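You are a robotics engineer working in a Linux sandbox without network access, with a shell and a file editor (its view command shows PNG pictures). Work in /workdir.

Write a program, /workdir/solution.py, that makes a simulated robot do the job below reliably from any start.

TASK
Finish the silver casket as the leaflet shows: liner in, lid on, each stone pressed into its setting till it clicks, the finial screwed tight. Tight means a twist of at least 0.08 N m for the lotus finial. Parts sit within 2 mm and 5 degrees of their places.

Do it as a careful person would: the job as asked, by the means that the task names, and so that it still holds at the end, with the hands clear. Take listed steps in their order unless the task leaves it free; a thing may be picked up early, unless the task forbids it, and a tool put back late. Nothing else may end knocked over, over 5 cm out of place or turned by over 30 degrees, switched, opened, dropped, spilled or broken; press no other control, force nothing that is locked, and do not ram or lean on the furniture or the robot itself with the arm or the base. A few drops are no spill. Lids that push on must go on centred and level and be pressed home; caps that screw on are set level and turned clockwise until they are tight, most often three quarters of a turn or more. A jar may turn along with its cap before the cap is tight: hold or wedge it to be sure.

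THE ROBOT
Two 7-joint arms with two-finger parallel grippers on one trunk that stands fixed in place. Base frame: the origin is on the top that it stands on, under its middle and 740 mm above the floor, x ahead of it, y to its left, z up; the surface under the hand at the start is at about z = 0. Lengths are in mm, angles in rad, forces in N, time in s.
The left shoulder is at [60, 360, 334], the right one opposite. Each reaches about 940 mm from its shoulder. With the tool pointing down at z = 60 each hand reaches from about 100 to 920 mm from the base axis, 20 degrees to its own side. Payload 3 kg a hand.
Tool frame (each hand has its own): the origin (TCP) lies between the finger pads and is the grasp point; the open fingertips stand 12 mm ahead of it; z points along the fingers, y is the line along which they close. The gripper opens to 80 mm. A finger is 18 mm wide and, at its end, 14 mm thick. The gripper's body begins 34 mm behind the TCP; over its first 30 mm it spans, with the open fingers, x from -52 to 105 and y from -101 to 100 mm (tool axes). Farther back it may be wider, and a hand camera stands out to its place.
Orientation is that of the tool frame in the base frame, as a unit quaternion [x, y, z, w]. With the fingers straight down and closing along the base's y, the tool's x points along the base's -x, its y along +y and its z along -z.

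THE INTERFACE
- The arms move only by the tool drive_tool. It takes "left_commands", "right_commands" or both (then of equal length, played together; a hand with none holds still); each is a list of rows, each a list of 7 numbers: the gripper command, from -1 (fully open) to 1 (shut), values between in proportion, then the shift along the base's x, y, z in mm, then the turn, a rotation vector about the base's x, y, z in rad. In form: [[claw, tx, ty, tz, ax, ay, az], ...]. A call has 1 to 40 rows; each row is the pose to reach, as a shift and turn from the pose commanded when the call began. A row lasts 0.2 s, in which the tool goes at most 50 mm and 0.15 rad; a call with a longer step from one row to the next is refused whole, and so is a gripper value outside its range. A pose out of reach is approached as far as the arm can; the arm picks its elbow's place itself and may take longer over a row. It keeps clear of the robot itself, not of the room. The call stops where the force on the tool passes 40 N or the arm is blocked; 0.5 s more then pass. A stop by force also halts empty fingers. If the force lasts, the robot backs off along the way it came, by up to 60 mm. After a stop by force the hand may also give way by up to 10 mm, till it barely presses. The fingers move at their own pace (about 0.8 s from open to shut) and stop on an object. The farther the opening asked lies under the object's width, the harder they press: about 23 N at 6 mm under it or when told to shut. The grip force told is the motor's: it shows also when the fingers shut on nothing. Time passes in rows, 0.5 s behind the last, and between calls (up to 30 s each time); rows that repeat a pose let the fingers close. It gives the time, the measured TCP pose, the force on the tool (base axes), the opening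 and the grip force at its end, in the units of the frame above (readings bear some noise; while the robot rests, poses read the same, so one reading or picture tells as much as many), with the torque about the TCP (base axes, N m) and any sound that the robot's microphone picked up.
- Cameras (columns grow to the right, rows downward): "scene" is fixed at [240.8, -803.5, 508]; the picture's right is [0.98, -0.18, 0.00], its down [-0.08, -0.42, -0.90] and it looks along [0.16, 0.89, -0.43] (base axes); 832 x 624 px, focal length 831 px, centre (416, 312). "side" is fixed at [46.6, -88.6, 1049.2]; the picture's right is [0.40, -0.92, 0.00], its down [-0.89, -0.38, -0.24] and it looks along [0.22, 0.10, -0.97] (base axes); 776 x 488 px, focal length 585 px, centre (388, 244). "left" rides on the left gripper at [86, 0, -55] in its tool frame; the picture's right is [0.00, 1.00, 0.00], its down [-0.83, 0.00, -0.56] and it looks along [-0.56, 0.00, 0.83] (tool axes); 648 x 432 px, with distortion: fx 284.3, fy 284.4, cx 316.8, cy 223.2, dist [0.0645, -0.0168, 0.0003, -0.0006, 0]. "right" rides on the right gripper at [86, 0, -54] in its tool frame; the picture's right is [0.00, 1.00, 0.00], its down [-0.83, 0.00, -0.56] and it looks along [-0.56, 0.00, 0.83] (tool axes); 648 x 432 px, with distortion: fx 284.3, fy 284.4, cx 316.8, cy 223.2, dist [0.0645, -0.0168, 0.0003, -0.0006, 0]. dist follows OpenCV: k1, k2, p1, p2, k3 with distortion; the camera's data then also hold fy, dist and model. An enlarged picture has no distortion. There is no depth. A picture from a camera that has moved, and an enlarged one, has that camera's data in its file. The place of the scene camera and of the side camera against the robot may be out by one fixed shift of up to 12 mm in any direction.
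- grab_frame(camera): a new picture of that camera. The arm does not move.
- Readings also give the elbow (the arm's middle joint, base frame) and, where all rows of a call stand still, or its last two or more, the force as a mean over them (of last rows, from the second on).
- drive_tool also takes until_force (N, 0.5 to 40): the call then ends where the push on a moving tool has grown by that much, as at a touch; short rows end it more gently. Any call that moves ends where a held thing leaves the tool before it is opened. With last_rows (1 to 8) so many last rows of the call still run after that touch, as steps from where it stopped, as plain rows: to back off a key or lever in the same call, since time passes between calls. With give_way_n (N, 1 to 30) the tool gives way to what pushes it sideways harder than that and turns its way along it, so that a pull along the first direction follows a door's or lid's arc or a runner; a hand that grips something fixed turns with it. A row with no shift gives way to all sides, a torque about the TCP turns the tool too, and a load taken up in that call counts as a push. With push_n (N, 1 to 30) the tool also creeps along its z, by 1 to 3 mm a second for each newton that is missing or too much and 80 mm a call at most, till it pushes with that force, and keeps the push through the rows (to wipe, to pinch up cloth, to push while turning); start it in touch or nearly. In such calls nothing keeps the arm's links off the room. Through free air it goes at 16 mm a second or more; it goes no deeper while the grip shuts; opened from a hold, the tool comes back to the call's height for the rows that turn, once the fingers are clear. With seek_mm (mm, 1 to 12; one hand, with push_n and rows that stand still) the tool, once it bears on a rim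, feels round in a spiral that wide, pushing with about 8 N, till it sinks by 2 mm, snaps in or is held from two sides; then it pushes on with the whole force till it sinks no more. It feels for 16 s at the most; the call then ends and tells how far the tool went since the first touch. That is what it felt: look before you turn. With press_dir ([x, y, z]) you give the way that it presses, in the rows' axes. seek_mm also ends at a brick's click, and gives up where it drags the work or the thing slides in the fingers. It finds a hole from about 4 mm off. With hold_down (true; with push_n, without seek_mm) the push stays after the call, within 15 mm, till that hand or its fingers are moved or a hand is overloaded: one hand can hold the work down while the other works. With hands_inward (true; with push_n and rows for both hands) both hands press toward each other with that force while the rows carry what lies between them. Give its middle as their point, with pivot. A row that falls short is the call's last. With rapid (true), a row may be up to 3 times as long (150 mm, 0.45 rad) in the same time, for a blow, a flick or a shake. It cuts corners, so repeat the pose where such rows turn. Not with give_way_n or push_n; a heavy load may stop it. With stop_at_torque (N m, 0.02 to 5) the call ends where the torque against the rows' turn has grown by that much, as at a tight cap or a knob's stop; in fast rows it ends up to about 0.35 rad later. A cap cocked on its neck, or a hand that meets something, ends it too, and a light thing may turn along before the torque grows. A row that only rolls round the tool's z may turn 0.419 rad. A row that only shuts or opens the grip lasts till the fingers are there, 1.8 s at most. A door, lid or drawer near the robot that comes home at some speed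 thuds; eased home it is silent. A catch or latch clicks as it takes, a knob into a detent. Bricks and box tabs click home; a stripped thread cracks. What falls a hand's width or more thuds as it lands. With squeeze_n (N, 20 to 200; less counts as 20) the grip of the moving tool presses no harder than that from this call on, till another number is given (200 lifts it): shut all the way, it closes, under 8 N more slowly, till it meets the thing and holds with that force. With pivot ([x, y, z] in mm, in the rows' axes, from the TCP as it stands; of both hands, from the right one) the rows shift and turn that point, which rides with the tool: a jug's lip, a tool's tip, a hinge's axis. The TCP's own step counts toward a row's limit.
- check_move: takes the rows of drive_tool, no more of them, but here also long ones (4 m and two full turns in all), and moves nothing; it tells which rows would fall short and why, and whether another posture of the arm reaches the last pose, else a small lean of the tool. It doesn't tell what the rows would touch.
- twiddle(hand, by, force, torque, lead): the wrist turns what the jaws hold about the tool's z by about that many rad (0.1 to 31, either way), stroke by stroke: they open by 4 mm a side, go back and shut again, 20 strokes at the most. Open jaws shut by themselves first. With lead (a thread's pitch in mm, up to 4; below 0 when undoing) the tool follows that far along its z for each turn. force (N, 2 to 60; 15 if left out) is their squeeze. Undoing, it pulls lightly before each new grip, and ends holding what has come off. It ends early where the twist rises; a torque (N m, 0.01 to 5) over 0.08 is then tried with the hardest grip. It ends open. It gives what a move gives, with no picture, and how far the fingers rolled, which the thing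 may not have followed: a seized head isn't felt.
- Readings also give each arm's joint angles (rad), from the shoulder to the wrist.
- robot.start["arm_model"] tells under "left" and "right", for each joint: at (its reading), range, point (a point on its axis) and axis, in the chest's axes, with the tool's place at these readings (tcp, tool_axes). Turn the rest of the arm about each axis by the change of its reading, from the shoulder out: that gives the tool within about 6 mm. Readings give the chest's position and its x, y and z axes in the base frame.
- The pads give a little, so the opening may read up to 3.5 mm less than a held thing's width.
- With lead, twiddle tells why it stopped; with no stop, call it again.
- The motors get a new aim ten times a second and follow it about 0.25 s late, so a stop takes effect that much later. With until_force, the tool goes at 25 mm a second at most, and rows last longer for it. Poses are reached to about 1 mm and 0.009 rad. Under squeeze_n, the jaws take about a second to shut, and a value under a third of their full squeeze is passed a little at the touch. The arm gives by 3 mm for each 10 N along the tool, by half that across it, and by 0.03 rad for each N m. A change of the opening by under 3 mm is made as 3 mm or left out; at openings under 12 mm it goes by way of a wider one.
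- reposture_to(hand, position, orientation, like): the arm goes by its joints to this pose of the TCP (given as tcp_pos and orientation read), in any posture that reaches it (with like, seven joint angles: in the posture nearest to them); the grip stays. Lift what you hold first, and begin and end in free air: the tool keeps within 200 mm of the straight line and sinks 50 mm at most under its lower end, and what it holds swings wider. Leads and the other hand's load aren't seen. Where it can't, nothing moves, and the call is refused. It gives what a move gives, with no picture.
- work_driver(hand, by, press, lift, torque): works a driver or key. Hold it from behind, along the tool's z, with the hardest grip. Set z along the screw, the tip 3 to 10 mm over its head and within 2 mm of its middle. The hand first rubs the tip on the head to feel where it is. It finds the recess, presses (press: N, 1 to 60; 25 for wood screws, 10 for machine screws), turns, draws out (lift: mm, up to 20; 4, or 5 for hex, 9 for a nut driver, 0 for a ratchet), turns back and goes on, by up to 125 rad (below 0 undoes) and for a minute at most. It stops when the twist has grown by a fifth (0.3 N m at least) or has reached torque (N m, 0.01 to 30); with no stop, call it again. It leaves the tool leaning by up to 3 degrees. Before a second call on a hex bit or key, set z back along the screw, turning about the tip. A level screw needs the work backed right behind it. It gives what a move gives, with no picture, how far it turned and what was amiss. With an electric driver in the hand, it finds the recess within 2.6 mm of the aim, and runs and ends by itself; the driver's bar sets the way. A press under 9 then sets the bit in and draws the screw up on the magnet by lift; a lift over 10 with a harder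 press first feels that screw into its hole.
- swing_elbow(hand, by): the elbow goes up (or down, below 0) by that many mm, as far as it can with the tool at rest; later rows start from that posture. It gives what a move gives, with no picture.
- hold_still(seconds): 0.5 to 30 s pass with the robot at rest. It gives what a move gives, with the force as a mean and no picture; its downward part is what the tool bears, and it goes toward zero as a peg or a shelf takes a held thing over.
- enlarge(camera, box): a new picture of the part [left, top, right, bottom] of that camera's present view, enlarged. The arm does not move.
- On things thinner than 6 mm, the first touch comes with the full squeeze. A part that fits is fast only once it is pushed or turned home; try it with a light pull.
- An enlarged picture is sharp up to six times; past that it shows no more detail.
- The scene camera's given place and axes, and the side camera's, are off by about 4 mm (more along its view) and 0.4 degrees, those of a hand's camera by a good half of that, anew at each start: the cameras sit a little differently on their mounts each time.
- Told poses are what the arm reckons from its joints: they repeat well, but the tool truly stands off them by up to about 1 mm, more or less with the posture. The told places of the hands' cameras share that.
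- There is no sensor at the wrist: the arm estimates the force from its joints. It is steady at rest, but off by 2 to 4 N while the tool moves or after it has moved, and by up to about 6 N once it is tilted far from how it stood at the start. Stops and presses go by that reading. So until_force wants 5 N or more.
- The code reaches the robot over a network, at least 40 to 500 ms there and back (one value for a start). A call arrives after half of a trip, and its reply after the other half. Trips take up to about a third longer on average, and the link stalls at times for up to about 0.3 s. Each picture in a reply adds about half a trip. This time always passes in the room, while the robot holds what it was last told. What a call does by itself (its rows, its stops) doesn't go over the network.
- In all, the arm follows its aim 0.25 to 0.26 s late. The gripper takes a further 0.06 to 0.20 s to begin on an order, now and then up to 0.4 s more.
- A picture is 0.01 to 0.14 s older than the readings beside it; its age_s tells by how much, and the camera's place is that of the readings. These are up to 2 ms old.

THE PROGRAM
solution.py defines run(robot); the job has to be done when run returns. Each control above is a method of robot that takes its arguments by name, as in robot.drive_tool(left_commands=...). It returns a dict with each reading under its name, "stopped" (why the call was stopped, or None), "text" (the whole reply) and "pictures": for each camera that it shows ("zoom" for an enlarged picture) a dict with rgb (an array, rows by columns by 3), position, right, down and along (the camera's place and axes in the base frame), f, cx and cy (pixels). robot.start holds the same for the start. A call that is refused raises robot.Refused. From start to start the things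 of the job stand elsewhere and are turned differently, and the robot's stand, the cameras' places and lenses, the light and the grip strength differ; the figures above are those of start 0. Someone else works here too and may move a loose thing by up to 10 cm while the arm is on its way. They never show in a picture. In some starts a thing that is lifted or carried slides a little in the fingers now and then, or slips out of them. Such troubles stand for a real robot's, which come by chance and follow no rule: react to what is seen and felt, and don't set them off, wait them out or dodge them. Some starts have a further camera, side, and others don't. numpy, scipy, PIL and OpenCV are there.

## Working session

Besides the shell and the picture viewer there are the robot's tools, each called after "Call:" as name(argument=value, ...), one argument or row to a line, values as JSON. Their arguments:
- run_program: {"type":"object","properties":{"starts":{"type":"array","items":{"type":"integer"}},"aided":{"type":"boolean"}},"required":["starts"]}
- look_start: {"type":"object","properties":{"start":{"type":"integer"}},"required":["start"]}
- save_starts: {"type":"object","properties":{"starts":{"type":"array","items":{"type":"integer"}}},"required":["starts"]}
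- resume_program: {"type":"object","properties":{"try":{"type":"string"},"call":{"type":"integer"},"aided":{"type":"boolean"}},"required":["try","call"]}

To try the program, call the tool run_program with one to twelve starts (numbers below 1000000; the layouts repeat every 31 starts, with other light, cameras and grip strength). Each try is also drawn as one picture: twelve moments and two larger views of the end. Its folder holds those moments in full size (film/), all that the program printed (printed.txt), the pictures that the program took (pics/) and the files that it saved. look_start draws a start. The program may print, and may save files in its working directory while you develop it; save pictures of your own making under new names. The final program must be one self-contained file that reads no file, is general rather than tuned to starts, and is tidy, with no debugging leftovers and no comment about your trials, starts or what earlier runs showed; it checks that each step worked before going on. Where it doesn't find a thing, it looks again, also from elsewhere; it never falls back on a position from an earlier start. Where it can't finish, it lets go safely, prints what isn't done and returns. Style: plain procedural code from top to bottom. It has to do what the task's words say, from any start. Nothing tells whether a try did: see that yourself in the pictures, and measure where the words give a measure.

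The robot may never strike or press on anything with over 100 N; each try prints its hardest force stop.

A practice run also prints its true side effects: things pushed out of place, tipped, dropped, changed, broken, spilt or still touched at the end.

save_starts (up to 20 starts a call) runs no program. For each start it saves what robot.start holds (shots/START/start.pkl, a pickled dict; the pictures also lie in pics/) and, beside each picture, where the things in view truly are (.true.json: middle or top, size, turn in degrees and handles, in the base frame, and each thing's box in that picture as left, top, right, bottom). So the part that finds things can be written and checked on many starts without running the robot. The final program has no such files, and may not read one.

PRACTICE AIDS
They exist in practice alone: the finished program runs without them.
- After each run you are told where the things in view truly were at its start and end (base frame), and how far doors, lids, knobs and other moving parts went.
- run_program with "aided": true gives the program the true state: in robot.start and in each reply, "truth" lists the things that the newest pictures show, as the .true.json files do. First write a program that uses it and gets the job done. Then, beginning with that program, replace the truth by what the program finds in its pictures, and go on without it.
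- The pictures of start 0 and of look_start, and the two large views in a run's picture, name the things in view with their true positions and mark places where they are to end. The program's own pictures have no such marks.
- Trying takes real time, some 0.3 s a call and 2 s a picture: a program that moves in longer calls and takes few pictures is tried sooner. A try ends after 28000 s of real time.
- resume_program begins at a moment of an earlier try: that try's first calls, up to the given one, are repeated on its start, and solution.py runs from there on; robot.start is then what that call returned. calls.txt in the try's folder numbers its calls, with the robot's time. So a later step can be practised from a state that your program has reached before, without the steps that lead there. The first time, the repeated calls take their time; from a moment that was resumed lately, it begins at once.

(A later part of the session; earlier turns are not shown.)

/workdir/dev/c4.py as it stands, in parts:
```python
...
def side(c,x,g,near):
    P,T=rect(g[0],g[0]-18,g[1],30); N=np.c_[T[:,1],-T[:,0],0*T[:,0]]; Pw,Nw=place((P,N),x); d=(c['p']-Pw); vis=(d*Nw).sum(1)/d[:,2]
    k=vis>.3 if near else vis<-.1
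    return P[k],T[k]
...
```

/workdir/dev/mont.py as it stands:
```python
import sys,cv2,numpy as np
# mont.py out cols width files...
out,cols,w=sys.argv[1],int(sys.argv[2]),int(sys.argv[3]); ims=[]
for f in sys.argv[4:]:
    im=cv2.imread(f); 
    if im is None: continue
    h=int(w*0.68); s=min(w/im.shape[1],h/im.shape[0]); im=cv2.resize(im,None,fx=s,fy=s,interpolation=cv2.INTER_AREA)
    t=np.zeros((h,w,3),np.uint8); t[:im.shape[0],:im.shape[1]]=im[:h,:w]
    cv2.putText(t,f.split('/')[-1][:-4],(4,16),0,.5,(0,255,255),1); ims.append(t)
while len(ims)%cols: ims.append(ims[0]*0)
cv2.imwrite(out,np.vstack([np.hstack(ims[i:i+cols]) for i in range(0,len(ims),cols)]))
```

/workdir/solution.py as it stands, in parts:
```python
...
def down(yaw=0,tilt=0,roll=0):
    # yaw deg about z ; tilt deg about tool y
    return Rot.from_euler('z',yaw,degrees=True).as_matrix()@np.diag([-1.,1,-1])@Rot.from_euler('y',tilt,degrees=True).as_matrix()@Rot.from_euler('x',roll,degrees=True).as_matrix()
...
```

View /workdir/v/m.png

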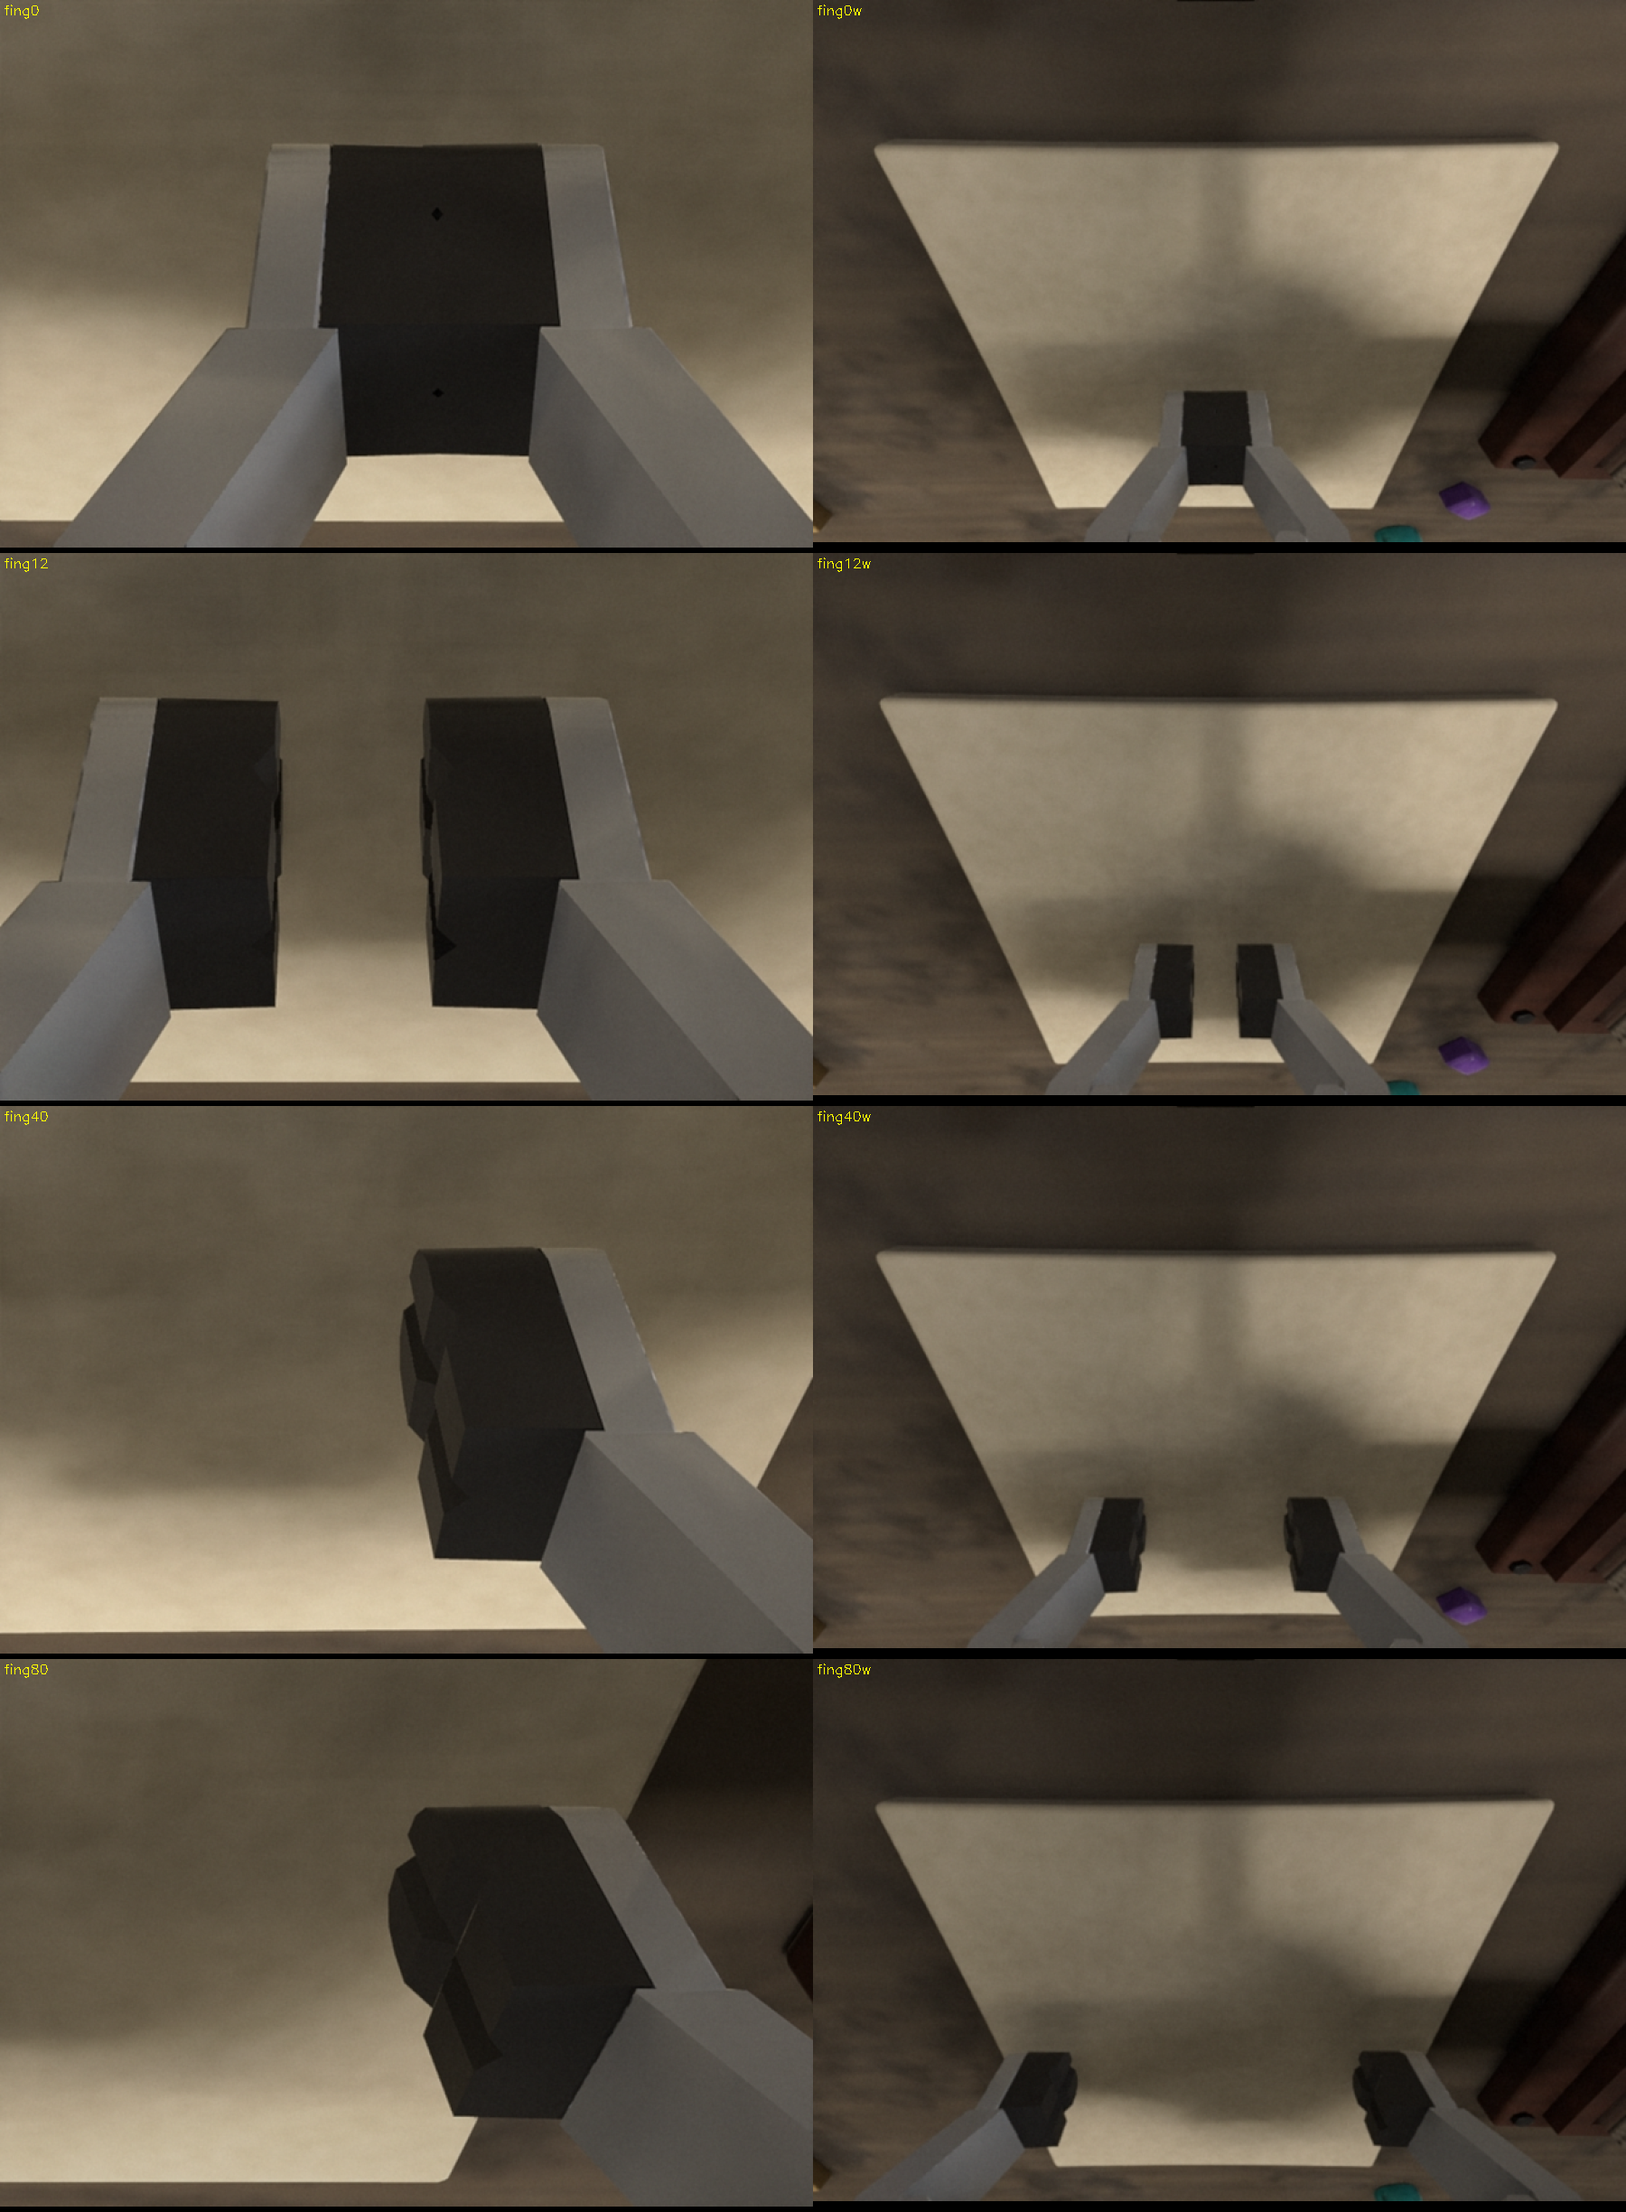

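```bash
mkdir -p /workdir/dev/src; cd /workdir/dev; cat > src/00_head.py <<'EOF'
"""Finish the silver casket: liner in, lid on, stones pressed home, finial screwed tight.

Lengths are in mm and angles in degrees (joint angles in rad). Poses are 4x4 matrices.
A part's own frame has its origin in the middle of its underside and z up.
"""
import cv2
import numpy as np
from scipy.optimize import least_squares
from scipy.spatial.transform import Rotation

HANDS = ("left", "right")
SIDE = {"left": 1, "right": -1}
FINGERTIP = 12.0        # how far the fingertips stand ahead of the grasp point
TRANSIT = 190.0         # least height of the grasp point on the way from place to place

state = {}              # the robot, its latest readings and what is known of the bench


class Stuck(Exception):
    """The job cannot go on."""


# ---------------------------------------------------------------- geometry

def pose(position=(0, 0, 0), axes=np.eye(3)):
    T = np.eye(4)
    T[:3, :3], T[:3, 3] = axes, position
    return T


def shift(x=0.0, y=0.0, z=0.0):
    return pose((x, y, z))


def turn(x=0.0, y=0.0, z=0.0):
    return pose(axes=Rotation.from_rotvec([x, y, z], degrees=True).as_matrix())


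def inverse(T):
    return pose(-T[:3, :3].T @ T[:3, 3], T[:3, :3].T)


def apply(T, points):
    return np.asarray(points, float) @ T[:3, :3].T + T[:3, 3]


def unit(v):
    return v / (np.linalg.norm(v, axis=-1, keepdims=True) + 1e-12)


def downward(yaw, tilt=0.0):
    """A tool that points down, leaning toward the heading yaw by tilt (camera side up)."""
    return turn(z=yaw) @ turn(y=180 + tilt)


def heading(T):
    return np.degrees(np.arctan2(T[1, 0], T[0, 0]))


def lean(T):
    return np.degrees(np.arccos(np.clip(T[2, 2], -1, 1)))


def difference(A, B):
    """The shift and the rotation vector (rad) that take pose A to pose B."""
    return B[:3, 3] - A[:3, 3], Rotation.from_matrix(B[:3, :3] @ A[:3, :3].T).as_rotvec()


def apart(A, B):
    step, spin = difference(A, B)
    return np.linalg.norm(step), np.degrees(np.linalg.norm(spin))


def at_height(T, z):
    return shift(z=z - T[2, 3]) @ T


def lattice(xs, ys, zs):
    return np.stack(np.meshgrid(xs, ys, zs, indexing="ij"), -1).reshape(-1, 3).astype(float)


EOF
cat > src/10_kin.py <<'EOF'
# ---------------------------------------------------------------- the arms' kinematics

def forward(hand, q):
    """Tool positions and axes, and each joint's point and axis, for rows of joint angles."""
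    model = state["arms"][hand]
    R = np.tile(np.eye(3), (len(q), 1, 1))
    origin = np.tile(state["chest"], (len(q), 1))
    points, axes = [], []
    for j in range(7):
        axis, point = unit(np.array(model["axis"][j])), np.array(model["point"][j])
        points.append(R @ point + origin)
        axes.append(R @ axis)
        K = np.cross(np.eye(3), axis)
        angle = (q[:, j] - model["at"][j])[:, None, None]
        R = R @ (np.eye(3) + np.sin(angle) * K + (1 - np.cos(angle)) * (K @ K))
        origin = points[-1] - R @ point
    return (R @ np.array(model["tcp"]) + origin, R @ np.array(model["tool_axes"]).T,
            np.stack(points, 1), np.stack(axes, 1))


def strain(hand, q):
    """How awkward postures are (near joint limits, twisted), and the gradient of that."""
    low, high = np.array(state["arms"][hand]["range"]).T
    under, over = np.exp((low - q) / 0.15), np.exp((q - high) / 0.15)
    twist = np.array([0, 0, 0.1, 0, 0.1, 0, 0])
    return (4 * (under + over) + twist * q * q).sum(1), 4 * (over - under) / 0.15 + 2 * twist * q


def solve_joints(hand, targets, q, rounds, relax=0.0):
    """Damped least squares from the rows of q to the targets; also tells which got there."""
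    low, high = np.array(state["arms"][hand]["range"]).T
    for k in range(rounds):
        tcp, R, points, axes = forward(hand, q)
        spin = 0.5 * np.cross(R, targets[:, :3, :3], axis=1).sum(2)
        error = np.c_[(targets[:, :3, 3] - tcp) / 300, spin]
        J = np.concatenate([np.cross(axes, tcp[:, None] - points) / 300, axes], 2)
        drift = np.clip(-relax * (k < rounds - 5) * strain(hand, q)[1], -0.1, 0.1)
        wanted = error - (drift[:, None] @ J)[:, 0]
        normal = J.transpose(0, 2, 1) @ J + 3e-4 * np.eye(6)
        step = drift + (J @ np.linalg.solve(normal, wanted[..., None]))[..., 0]
        step /= np.maximum(1, np.abs(step).max(1, keepdims=True) / 0.4)
        q = np.clip(q + step, low + 0.07, high - 0.07)
    facing = (R * targets[:, :3, :3]).sum((1, 2)) > 2
    return q, facing & (np.linalg.norm(error, axis=1) < 0.004)


def postures(hand, targets):
    """For each tool pose the easiest posture that keeps the arm clear, and its cost."""
    low, high = np.array(state["arms"][hand]["range"]).T
    seeds = np.array([[0, 0.1, a, 2.4, b, 0.9, 0] for a in (0, -1, 1) for b in (0, -1.5, 1.5)])
    goals = np.repeat(np.array(targets), len(seeds), 0)
    q = np.tile(seeds, (len(targets), 1))
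    tcp, R, points, axes = forward(hand, q)
    have, want = (tcp - points[:, 0]) @ [1, 1j, 0], (goals[:, :3, 3] - points[:, 0]) @ [1, 1j, 0]
    q[:, 0] = axes[:, 0, 2] * np.angle(want / have)
    tcp, R, points, axes = forward(hand, q)
    roll = np.arctan2((goals[:, :3, 0] * np.cross(axes[:, 6], R[:, :, 0])).sum(1),
                      (goals[:, :3, 0] * R[:, :, 0]).sum(1))
    middle = (low[6] + high[6]) / 2
    q[:, 6] = (roll - middle + np.pi) % (2 * np.pi) + middle - np.pi
    q, reached = solve_joints(hand, goals, np.clip(q, low, high), 28, relax=0.15)
    cost = np.where(reached & (arm_clearance(hand, q) > 0), strain(hand, q)[0], np.inf)
    cost, q = cost.reshape(len(targets), -1), q.reshape(len(targets), -1, 7)
    return q[np.arange(len(q)), cost.argmin(1)], cost.min(1)


EOF
cat > src/20_room.py <<'EOF'
# ---------------------------------------------------------------- keeping clear of things

CELL = 2.0                                  # the bench is mapped in squares of this size
MAP_X, MAP_Y = np.meshgrid(np.arange(-200, 800, CELL), np.arange(-900, 900, CELL), indexing="ij")

HAND_BODY = np.vstack([
    lattice([-14, 0, 14], np.linspace(-100, 100, 19), [-34]),
    lattice([-22, 22], np.linspace(-102, 102, 19), [-62, -110]),
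    lattice([-52, -40, -29], [-22, -8, 8, 22], [-44, -66, -89]),
    *[lattice([x], [-17, 0, 17], [z]) for x, z in ((93, -47), (102, -60), (111, -73), (74, -61), (50, -85))],
    lattice([-60, 0, 60], [-60, 0, 60], [-108, -170])])


def finger_points(opening):
    tip = lattice(np.linspace(-9, 9, 5), opening / 2 + np.linspace(0.5, 14.5, 4), [FINGERTIP, 4, -6])
    root = lattice([-10, 0, 10], opening / 2 + np.array([14, 20, 26]), [-22])
    return np.vstack([tip, root, tip * [1, -1, 1], root * [1, -1, 1]])


def cells(points):
    """The map's row and column under each point."""
    i = np.rint((points[..., 0] - MAP_X[0, 0]) / CELL).astype(int)
    j = np.rint((points[..., 1] - MAP_Y[0, 0]) / CELL).astype(int)
    return i.clip(0, MAP_X.shape[0] - 1), j.clip(0, MAP_X.shape[1] - 1)


def disc(radius):
    return cv2.getStructuringElement(cv2.MORPH_ELLIPSE, (2 * round(radius / CELL) + 1,) * 2)


def footprint(points):
    """The map's squares under the convex hull of the points."""
    mask = np.zeros(MAP_X.shape, np.uint8)
    i, j = cells(points)
    cv2.fillConvexPoly(mask, cv2.convexHull(np.c_[j, i].astype(np.int32)), 1)
    return mask > 0


def robot_heights():
    """The heights of the robot's own fixed parts: camera post, its leaning pole, arm bases."""
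    x, y = MAP_X, np.abs(MAP_Y)
    return np.max([
        95.0 * (np.hypot(x, y) < 48),
        117.0 * ((x < 67) & (y < 37)),
        (y < 22) * np.clip(115 + 3.7 * (20 - x), 0, 900),
        np.clip(10 * (77 - np.hypot(x - 60, y - 360)), 0, 140),
        400.0 * (np.hypot(x - 60, y - 360) < 64),
        np.clip(4 * (97 - np.abs(y - 360)), 0, 140) * (x < 40)], 0).astype(np.float32)


def map_obstacles(without=None):
    """Maps the height of all that stands on the bench, grown by several margins."""
    heights = state["ground"].copy()
    for part in state["parts"]:
        if part is not without and part["pose"] is not None:
            for block in SOLIDS[part["kind"]]:
                points = apply(part["pose"], block)
                heights = np.maximum(heights, footprint(points) * np.float32(points[:, 2].max()))
    state["heights"] = {margin: cv2.dilate(heights, disc(margin)) for margin in (2, 8, 16, 56)}


def clearance(tools, points, margin):
    """For each tool pose, how far the lowest of its points stays over the obstacles."""
    tools = np.array(tools)
    placed = points @ tools[:, :3, :3].transpose(0, 2, 1) + tools[:, None, :3, 3]
    return (placed[..., 2] - state["heights"][margin][cells(placed)]).min(1)


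def crowding(tools, opening):
    """A cost for each tool pose: none in the open, infinite where the hand would touch."""
    fingers = finger_points(opening)
    fits = (clearance(tools, fingers, 2) > 0.3) & (clearance(tools, HAND_BODY, 8) > 3)
    tight = (1.0 * (clearance(tools, fingers, 8) < 0.3) + 0.3 * (clearance(tools, fingers, 16) < 0.3)
             + 1.0 * (clearance(tools, HAND_BODY, 16) < 6) + 0.3 * (clearance(tools, HAND_BODY, 56) < 6))
    return np.where(fits, tight, np.inf)


def arm_clearance(hand, q):
    """For each posture, how far the forearm and the wrist stay over the obstacles."""
    points = forward(hand, q)[2]
    elbow, wrist, flange = points[:, 3], points[:, 4], points[:, 6]
    balls = np.stack([flange] + [wrist + k * (elbow - wrist) for k in (-0.05, 0.1, 0.25, 0.4)], 1)
    spare = (balls[..., 2] - 56 - state["heights"][56][cells(balls)]).min(1)
    return np.minimum(spare, elbow[:, 2] - 330)


EOF
cat > src/30_move.py <<'EOF'
# ---------------------------------------------------------------- moving

def call(control, **arguments):
    """Calls a control of the robot and keeps its readings and what was heard."""
    reply = getattr(state["robot"], control)(**arguments)
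    if "left_tcp_pos" in reply:
        state["now"] = reply
    state["heard"] += str(reply.get("heard") or "")
    if reply.get("heard") or (reply.get("stopped") and "asked" not in reply["stopped"]): trace("!!", control, reply.get("heard"), (reply.get("stopped") or "")[:100])  #D
    return reply


def reading(hand, name):
    return np.array(state["now"][f"{hand}_{name}"], float)


def tool(hand):
    return pose(reading(hand, "tcp_pos"), Rotation.from_quat(reading(hand, "orientation")).as_matrix())


def rows_for(hand, step, spin, stride=45.0, rest=0):
    count = int(np.ceil(max(np.linalg.norm(step) / stride, np.linalg.norm(spin) / 0.14, 1)))
    count = min(count, 40 - rest)
    shares = [k / count for k in range(1, count + 1)] + [1.0] * rest
    claw = 1 - state["opening"][hand] / 40
    return {f"{hand}_commands": [[float(v) for v in (claw, *step * s, *spin * s)] for s in shares]}


def nudge(hand, step, spin=(0, 0, 0), stride=45.0, rest=0, **options):
    """Shifts and turns the tool from where it was last sent. True if nothing stopped it."""
    rows = rows_for(hand, np.array(step, float), np.array(spin, float), stride, rest)
    return not call("drive_tool", **rows, **options)["stopped"]


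def can_reach(hand, target):
    rows = rows_for(hand, *difference(tool(hand), target), stride=25.0)
    return "fall short" not in call("check_move", **rows)["text"]


def move(hand, target, **options):
    """Moves the tool in a straight line. True if it got there."""
    free = nudge(hand, *difference(tool(hand), target), **options)
    gap, angle = apart(tool(hand), target)
    if not (free and gap < 4 and angle < 2): trace("move fell short", hand, target[:3, 3], gap, angle, free)  #D
    return free and gap < 4 and angle < 2


def settle(hand, target, within=0.3):
    """Corrects the tool's pose until it reads as the target."""
    for _ in range(4):
        nudge(hand, *difference(tool(hand), target), stride=3.0, rest=2)
        gap, angle = apart(tool(hand), target)
        if gap < within and angle < 0.4:
            break


def set_opening(hand, opening):
    state["opening"][hand] = float(np.clip(opening, 0, 80))
    nudge(hand, (0, 0, 0))


def lower(hand, depth, stride, force=6):
    """Lowers the tool by depth or until it touches. True if it touched."""
    return not nudge(hand, (0, 0, -depth), stride=stride, until_force=force)


def rise(hand, z):
    """Takes the tool straight up to the height z, as far as the arm can."""
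    if tool(hand)[2, 3] < z - 3:
        nudge(hand, (0, 0, z - tool(hand)[2, 3]))


def swing_is_clear(hand, start, end):
    """Whether the hand and the arm stay well clear while the joints go from start to end."""
    q = np.linspace(start, end, 30)
    tcp, R, _, _ = forward(hand, q)
    tools = [pose(p, axes) for p, axes in zip(tcp, R)]
    load = lattice([-45, 0, 45], [-45, 0, 45], [40])
    return (clearance(tools, np.vstack([HAND_BODY, load]), 16).min() > 15
            and arm_clearance(hand, q).min() > -5)


def swing(hand, target, q):
    """Takes the arm by its joints to the target, in the posture q. True if it got there."""
    try:
        call("reposture_to", hand=hand, position=target[:3, 3].tolist(), like=q.tolist(),
             orientation=Rotation.from_matrix(target[:3, :3]).as_quat().tolist())
    except state["robot"].Refused as refusal:
        trace("swing refused", hand, target[:3, 3], q, refusal)  #D
        return False
    if np.abs(reading(hand, "joint angles") - q).max() > .3: trace("posture differs", reading(hand, "joint angles"), q)  #D
    return apart(tool(hand), target)[0] < 5


def raised(hand, target, q, z):
    """The target and its posture carried straight up to the height z; None if out of reach."""
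    top = at_height(target, max(z, target[2, 3]))
    for height in np.linspace(target[2, 3], top[2, 3], 5)[1:]:
        rows, reached = solve_joints(hand, at_height(target, height)[None], q[None], 9, relax=0.03)
        q = rows[0]
        if not reached[0]:
            return None
    return top, q


def swing_over(hand, target, q):
    """Takes the tool through free air to a place right over the target."""
    for z in (TRANSIT, TRANSIT + 80, TRANSIT + 170):
        way = raised(hand, target, q, z)
        if way is None:
            break
        rise(hand, z)
        if swing_is_clear(hand, reading(hand, "joint angles"), way[1]) and swing(hand, *way):
            return True
    return False


def waypoint(hand, x, y):
    """Swings the hand to a high place on its own side."""
    target = shift(x, SIDE[hand] * y, 430) @ downward(SIDE[hand] * np.degrees(np.arctan2(y - 360, x - 60)))
    q = postures(hand, [target])[0][0]
    if not swing_over(hand, target, q):
        return hand_back_off(hand) and swing_over(hand, target, q)
    return True


def hand_back_off(hand):
    """Draws the hand up and toward the free middle of its reach."""
    rise(hand, 430)
    here = tool(hand)
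    middle = np.array([430, SIDE[hand] * 250, 430])
    return move(hand, pose(middle, here[:3, :3]))


def park(hand):
    if not state["parked"][hand]:
        state["parked"][hand] = waypoint(hand, 170, 760)
    if not state["parked"][hand]:
        raise Stuck(f"the {hand} arm cannot be moved out of the way")


def travel(hand, target, q):
    """Parks the other arm and brings this one to the target from above. True if it got there."""
    park(HANDS[hand == "left"])
    state["parked"][hand] = False
    if not (swing_over(hand, target, q) or waypoint(hand, 450, 250) and swing_over(hand, target, q)):
        return False
    return apart(tool(hand), target)[0] < 2 or can_reach(hand, target) and move(hand, target)


def travel_to_any(targets, costs=None, hands=HANDS):
    """Brings a hand to the easiest of the tool poses. Gives the hand, or None."""
    costs = crowding(targets, 40) + (0 if costs is None else np.array(costs))
    options = []
    for hand in hands:
        q, effort = postures(hand, targets)
        total = costs + effort + 0.7 * state["parked"][hand]
        options += [(total[i], hand, i, q[i]) for i in np.flatnonzero(np.isfinite(total))]
    for _, hand, i, q in sorted(options, key=lambda option: option[0])[:6]:
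        if travel(hand, targets[i], q):
            return hand
    return None


EOF
cat > src/90_main.py <<'EOF'
SOLIDS={}
def begin(robot):
    start = robot.start
    state.clear()
    state.update(robot=robot, now=start, heard="", parts=[], arms=start["arm_model"],
                 chest=np.array(start["chest position"], float),
                 opening={hand: 80.0 for hand in HANDS}, parked={hand: False for hand in HANDS})
    state["ground"] = np.maximum(robot_heights(), np.clip(1.5 * (MAP_X - 400), 90, 275) + 900 * (MAP_X > 740)).astype(np.float32)
    map_obstacles()

def run(robot):
    begin(robot)
    for hand in HANDS:
        trace(hand_back_off(hand))
    for hand, spots in (("right", ((380,-340),(380,-100),(190,-130))), ("left", ((190,130),(380,140),(380,400),(330,650),(150,680)))):
        for k,(x,y) in enumerate(spots):
            targets = [shift(x, y, 340) @ downward(yaw, 28) @ shift(-86, 0, 54) for yaw in range(0, 360, 30)]
            h = travel_to_any(targets, hands=[hand])
            trace(hand, x, y, h, heading(tool(hand)), reading(hand, "joint angles"))
            robot.grab_frame(camera=hand)
            if k == 1:
                for w,box in ((80,(150,280,490,420)),(16,(230,290,410,410))):
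                    set_opening(hand, w); r=call("hold_still",seconds=.5); robot.enlarge(camera=hand, box=list(box)); trace('width',hand,reading(hand,'width'),reading(hand,'tcp_pos'),reading(hand,'orientation'))
                set_opening(hand, 80)
    trace(state["now"].get("stops so far"))
EOF
cat > src/99_trace.py <<'EOF'
np.set_printoptions(precision=2, suppress=True, linewidth=200)  #D
def trace(*words): print(f"[{state.get('now',{}).get('time_s',0):6.1f}]", *[round(float(w), 2) if isinstance(w, (float, np.floating)) else w for w in words], flush=True)  #D
EOF
cat > build.sh <<'EOF'
#!/bin/bash
# build.sh [final]  -> /workdir/solution.py (and dev/sol.py for offline use)
cd /workdir/dev
cat src/*.py > sol.py
if [ "$1" = final ]; then grep -v '#D$' sol.py > ../solution.py; else cp sol.py ../solution.py; fi
[ -n "$2" ] && cat "$2" >> ../solution.py
python3 -c "import ast;ast.parse(open('/workdir/solution.py').read())"
EOF
chmod +x build.sh; ./build.sh; cat > t.py <<'EOF'
import sol,pickle,time,types,numpy as np
from sol import *
r=types.SimpleNamespace(start=pickle.load(open('../shots/1/start.pkl','rb')))
t=time.time(); begin(r); print(time.time()-t)
for hand, spots in (("right", ((380,-340),(380,-100),(190,-130))), ("left", ((190,130),(380,140),(380,400),(330,650),(150,680)))):
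  for x,y in spots:
    targets = [shift(x, y, 340) @ downward(yaw, 28) @ shift(-86, 0, 54) for yaw in range(0, 360, 30)]
    t=time.time(); q,c=postures(hand,targets); print(hand,x,y,c+crowding(targets,40),round(time.time()-t,2),q[c.argmin()])
print(downward(30,20)[:3,:3]); import base; print(base.down(30,20))
EOF
python3 t.py
```

```text
0.0934915542602539
right 380 -340 [0.05 0.07 0.17 0.56 2.04  inf  inf  inf  inf 0.74 0.22 0.08] 0.02 [ 0.05 -0.13 -0.    2.39  0.02  1.37  0.03]
right 380 -100 [0.02 0.01 0.01 0.03 0.1  0.43 1.36  inf 2.74 0.9  0.25 0.06] 0.02 [ 0.64  0.13 -0.    2.08  0.06  1.42  0.1 ]
right 190 -130 [0.51 0.23 0.17 0.23 0.5  1.46  inf  inf  inf  inf  inf 1.42] 0.02 [ 1.05 -0.29 -0.    2.56  0.    1.36  0.01]
left 190 130 [0.51 1.42  inf  inf  inf  inf  inf 1.47 0.5  0.23 0.17 0.24] 0.02 [ 1.05 -0.29  0.    2.57  0.    1.36  0.01]
left 380 140 [0.02 0.07 0.29 1.06  inf  inf 2.39 0.73 0.19 0.05 0.02 0.01] 0.02 [ 0.58  0.06 -0.    2.16  0.03  1.41  0.05]
left 380 400 [0.05 0.06 0.15 0.48 1.67  inf  inf  inf  inf 0.83 0.25 0.09] 0.02 [-0.09 -0.12  0.    2.39 -0.04  1.37 -0.07]
left 330 650 [0.03 0.01 0.01 0.03 0.09 0.38 1.33  inf  inf 1.52 0.46 0.11] 0.02 [-0.88  0.08 -0.    2.14  0.08  1.4   0.13]
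left 150 680 [0.28 0.09 0.05 0.05 0.09 0.3  1.15  inf  inf  inf  inf 0.98] 0.02 [-1.23 -0.1   0.01  2.36 -0.08  1.36 -0.14]
[[-0.81 -0.5  -0.3 ]
 [-0.47  0.87 -0.17]
 [ 0.34  0.   -0.94]]
[[-0.81 -0.5  -0.3 ]
 [-0.47  0.87 -0.17]
 [ 0.34  0.   -0.94]]
```

Call:
run_program(
  starts=[0,28],
  aided=true,
)

```text
start 0: the program ran to its end; ended at 54 s after 36 calls; force stops 0; side effects: none; picture: runs/012_start0/film.png
truly, at the start (base frame, mm): velvet liner middle [398.0, 268.0, 14.0], turned -57.0 degrees; casket lid middle [68.0, 142.0, 16.0], turned 178.0 degrees; oval turquoise middle [261.0, -146.0, 14.0], turned -81.0 degrees; oval turquoise middle [335.0, -256.0, 5.0], turned -69.0 degrees; square amethyst middle [92.0, -72.0, 5.0], turned -76.0 degrees; square amethyst middle [365.0, -56.0, 5.0], turned -150.0 degrees; round garnet middle [411.0, 11.0, 5.0], turned 170.0 degrees; round garnet middle [370.0, -3.0, 5.0], turned 136.0 degrees; round garnet middle [154.0, 54.0, 5.0], turned 59.0 degrees; round garnet middle [176.0, -38.0, 5.0], turned 106.0 degrees; lotus finial middle [138.0, -94.0, 11.0], turned 11.0 degrees; leaflet middle [583.0, -44.0, 133.0], turned -84.0 degrees; leaflet middle [564.0, -560.0, 133.0], turned -90.0 degrees; teal-stone link middle [353.0, -392.0, 25.0], turned -90.0 degrees; sorting board middle [295.0, -162.0, 4.0], turned -90.0 degrees; teal-stone link middle [293.0, -392.0, 25.0], turned -90.0 degrees
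truly, at the end (base frame, mm): velvet liner middle [398.0, 268.0, 14.0], turned -57.0 degrees; casket lid middle [68.0, 142.0, 16.0], turned 178.0 degrees; oval turquoise middle [261.0, -146.0, 14.0], turned -81.0 degrees; oval turquoise middle [335.0, -256.0, 5.0], turned -69.0 degrees; square amethyst middle [92.0, -72.0, 5.0], turned -76.0 degrees; square amethyst middle [365.0, -56.0, 5.0], turned -150.0 degrees; round garnet middle [411.0, 11.0, 5.0], turned 170.0 degrees; round garnet middle [370.0, -3.0, 5.0], turned 136.0 degrees; round garnet middle [154.0, 54.0, 5.0], turned 59.0 degrees; round garnet middle [176.0, -38.0, 5.0], turned 106.0 degrees; lotus finial middle [138.0, -94.0, 11.0], turned 11.0 degrees; file tray middle [130.0, 640.0, 7.0], turned -90.0 degrees; hand file middle [309.0, 534.0, 8.0], turned 8.0 degrees; leaflet middle [594.0, 680.0, 133.0], turned -90.0 degrees
[   3.7] True
[   7.6] True
[  13.4] right 380 -340 right 179.97 [ 0.05 -0.13 -0.01  2.39  0.02  1.36  0.04]
[  16.4] right 380 -100 right -150.2 [0.6  0.13 0.04 2.07 0.05 1.43 0.1 ]
[  19.8] width right 80.1 [423.6 -74.6 252.1] [-0.25  0.94 -0.07 -0.23]
[  22.8] width right 16.0 [423.6 -74.6 252.1] [-0.25  0.94 -0.07 -0.23]
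[  26.4] right 190 -130 right -119.68 [ 1.01 -0.3   0.04  2.57  0.01  1.36 -0.01]
[  36.2] left 190 130 left 119.99 [ 1.01 -0.29  0.04  2.56  0.01  1.36 -0.01]
[  39.0] left 380 140 left 149.9 [ 0.74  0.07 -0.16  2.16  0.04  1.41  0.04]
[  41.5] width left 80.1 [423.4 114.  252.1] [ 0.25  0.94  0.06 -0.23]
[  44.6] width left 15.6 [423.4 114.  252. ] [ 0.25  0.94  0.06 -0.23]
[  48.8] left 380 400 left -179.91 [-0.05 -0.12 -0.04  2.39 -0.04  1.36 -0.07]
[  51.3] left 330 650 left -119.73 [-0.85  0.08 -0.03  2.14  0.08  1.4   0.14]
[  54.0] left 150 680 left -120.03 [-1.23 -0.1   0.01  2.36 -0.08  1.36 -0.14]
[  54.0] None

start 28: the program ran to its end; ended at 53 s after 36 calls; force stops 0; side effects: none; picture: runs/012_start28/film.png
truly, at the start (base frame, mm): velvet liner middle [425.0, 551.0, 14.0], turned -83.0 degrees; casket lid middle [102.0, 658.0, 16.0], turned 80.0 degrees; oval turquoise middle [345.0, 194.0, 10.0], turned 154.0 degrees; oval turquoise middle [252.0, 335.0, 14.0], turned 168.0 degrees; square amethyst middle [64.0, 217.0, 5.0], turned -44.0 degrees; square amethyst middle [383.0, 427.0, 5.0], turned 18.0 degrees; round garnet middle [454.0, 464.0, 5.0], turned -174.0 degrees; round garnet middle [417.0, 454.0, 5.0], turned -27.0 degrees; round garnet middle [167.0, 518.0, 5.0], turned 29.0 degrees; round garnet middle [260.0, 136.0, 5.0], turned -163.0 degrees; lotus finial middle [392.0, 156.0, 11.0], turned 21.0 degrees; leaflet middle [564.0, -110.0, 133.0], turned -90.0 degrees; teal-stone link middle [353.0, 58.0, 25.0], turned -90.0 degrees; leaflet middle [600.0, 369.0, 133.0], turned -88.0 degrees; teal-stone link middle [293.0, 58.0, 25.0], turned -90.0 degrees; silver casket middle [263.0, 460.0, 32.0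], turned -90.0 degrees
truly, at the end (base frame, mm): velvet liner middle [425.0, 551.0, 14.0], turned -83.0 degrees; casket lid middle [102.0, 658.0, 16.0], turned 80.0 degrees; oval turquoise middle [345.0, 194.0, 10.0], turned 154.0 degrees; oval turquoise middle [252.0, 335.0, 14.0], turned 168.0 degrees; square amethyst middle [64.0, 217.0, 5.0], turned -44.0 degrees; square amethyst middle [383.0, 427.0, 5.0], turned 18.0 degrees; round garnet middle [454.0, 464.0, 5.0], turned -174.0 degrees; round garnet middle [417.0, 454.0, 5.0], turned -27.0 degrees; round garnet middle [167.0, 518.0, 5.0], turned 29.0 degrees; round garnet middle [260.0, 136.0, 5.0], turned -163.0 degrees; lotus finial middle [392.0, 156.0, 11.0], turned 21.0 degrees; silver casket middle [263.0, 460.0, 32.0], turned -90.0 degrees; hand file middle [309.0, 984.0, 8.0], turned 8.0 degrees; file tray middle [130.0, 1090.0, 7.0], turned -90.0 degrees
[   3.2] True
[   7.4] True
[  12.6] right 380 -340 right 179.84 [ 0.06 -0.13 -0.02  2.39  0.02  1.37  0.04]
[  15.5] right 380 -100 right -149.72 [0.61 0.13 0.04 2.08 0.05 1.42 0.1 ]
[  18.6] width right 80.0 [423.8 -74.1 252.3] [-0.25  0.94 -0.06 -0.23]
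[  22.0] width right 16.1 [423.8 -74.1 252.2] [-0.25  0.94 -0.06 -0.23]
[  25.5] right 190 -130 right -119.85 [ 1.02 -0.29  0.04  2.57  0.01  1.36 -0.01]
[  35.0] left 190 130 left 120.18 [ 1.02 -0.29  0.04  2.57  0.01  1.36  0.  ]
[  37.1] left 380 140 left 150.13 [ 0.75  0.07 -0.17  2.16  0.04  1.41  0.04]
[  39.5] width left 80.0 [423.5 114.8 251.5] [ 0.25  0.94  0.06 -0.23]
[  42.5] width left 16.3 [423.5 114.8 251.4] [ 0.25  0.94  0.06 -0.23]
[  46.7] left 380 400 left 179.84 [-0.06 -0.12 -0.03  2.39 -0.04  1.36 -0.07]
[  50.0] left 330 650 left -120.11 [-0.86  0.08 -0.02  2.14  0.08  1.41  0.13]
[  52.5] left 150 680 left -120.03 [-1.23 -0.1   0.    2.37 -0.09  1.36 -0.14]
[  52.5] None
```

```bash
cd /workdir; ls runs/012_start0/pics; cat runs/012_start0/pics/*_zoom.json | head -3; cat $(ls runs/012_start0/pics/*right.json | head -1); python3 dev/mont.py v/m.png 4 490 runs/012_start0/pics/*.png runs/012_start28/pics/*t.png
```

```text
000_left.json
000_left.png
000_right.json
000_right.png
000_scene.json
000_scene.png
000_side.json
000_side.png
009_right.json
009_right.png
012_right.json
012_right.png
015_zoom.json
015_zoom.png
019_zoom.json
019_zoom.png
022_right.json
022_right.png
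027_left.json
027_left.png
029_left.json
029_left.png
033_zoom.json
033_zoom.png
036_zoom.json
036_zoom.png
040_left.json
040_left.png
042_left.json
042_left.png
045_left.json
045_left.png
{"position": [380.4, -98.5, 340.2], "right": [-0.4981, 0.8672, -0.0024], "down": [0.862, 0.4954, 0.1076], "along": [0.0945, 0.0515, -0.9942], "f": 553.9, "cx": 317.7, "cy": 14.7, "age_s": 0.039}{"position": [380.4, -98.5, 340.1], "right": [-0.4981, 0.8672, -0.0024], "down": [0.862, 0.4954, 0.1076], "along": [0.0945, 0.0514, -0.9942], "f": 1033.3, "cx": 312.4, "cy": -233.6, "age_s": 0.022}{"position": [380.0, 138.3, 340.6], "right": [0.5028, 0.8644, 0.0014], "down": [0.8592, -0.4999, 0.1086], "along": [0.0946, -0.0534, -0.9941], "f": 553.9, "cx": 317.7, "cy": 14.7, "age_s": 0.041}{"position": [380.0, 138.3, 340.6], "right": [0.5028, 0.8644, 0.0015], "down": [0.8592, -0.5, 0.1085], "along": [0.0946, -0.0533, -0.9941], "f": 1033.3, "cx": 312.4, "cy": -233.6, "age_s": 0.044}{"position": [522.3, -253.6, 346.2], "right": [0.002, 1.0, 0.001], "down": [0.8279, -0.0022, 0.561], "along": [0.561, -0.0002, -0.8279], "f": 284.3, "cx": 316.8, "cy": 223.2, "fy": 284.4, "dist": [0.0645, -0.0168, 0.0003, -0.0006, 0], "model": "radial", "age_s": 0.021}
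```

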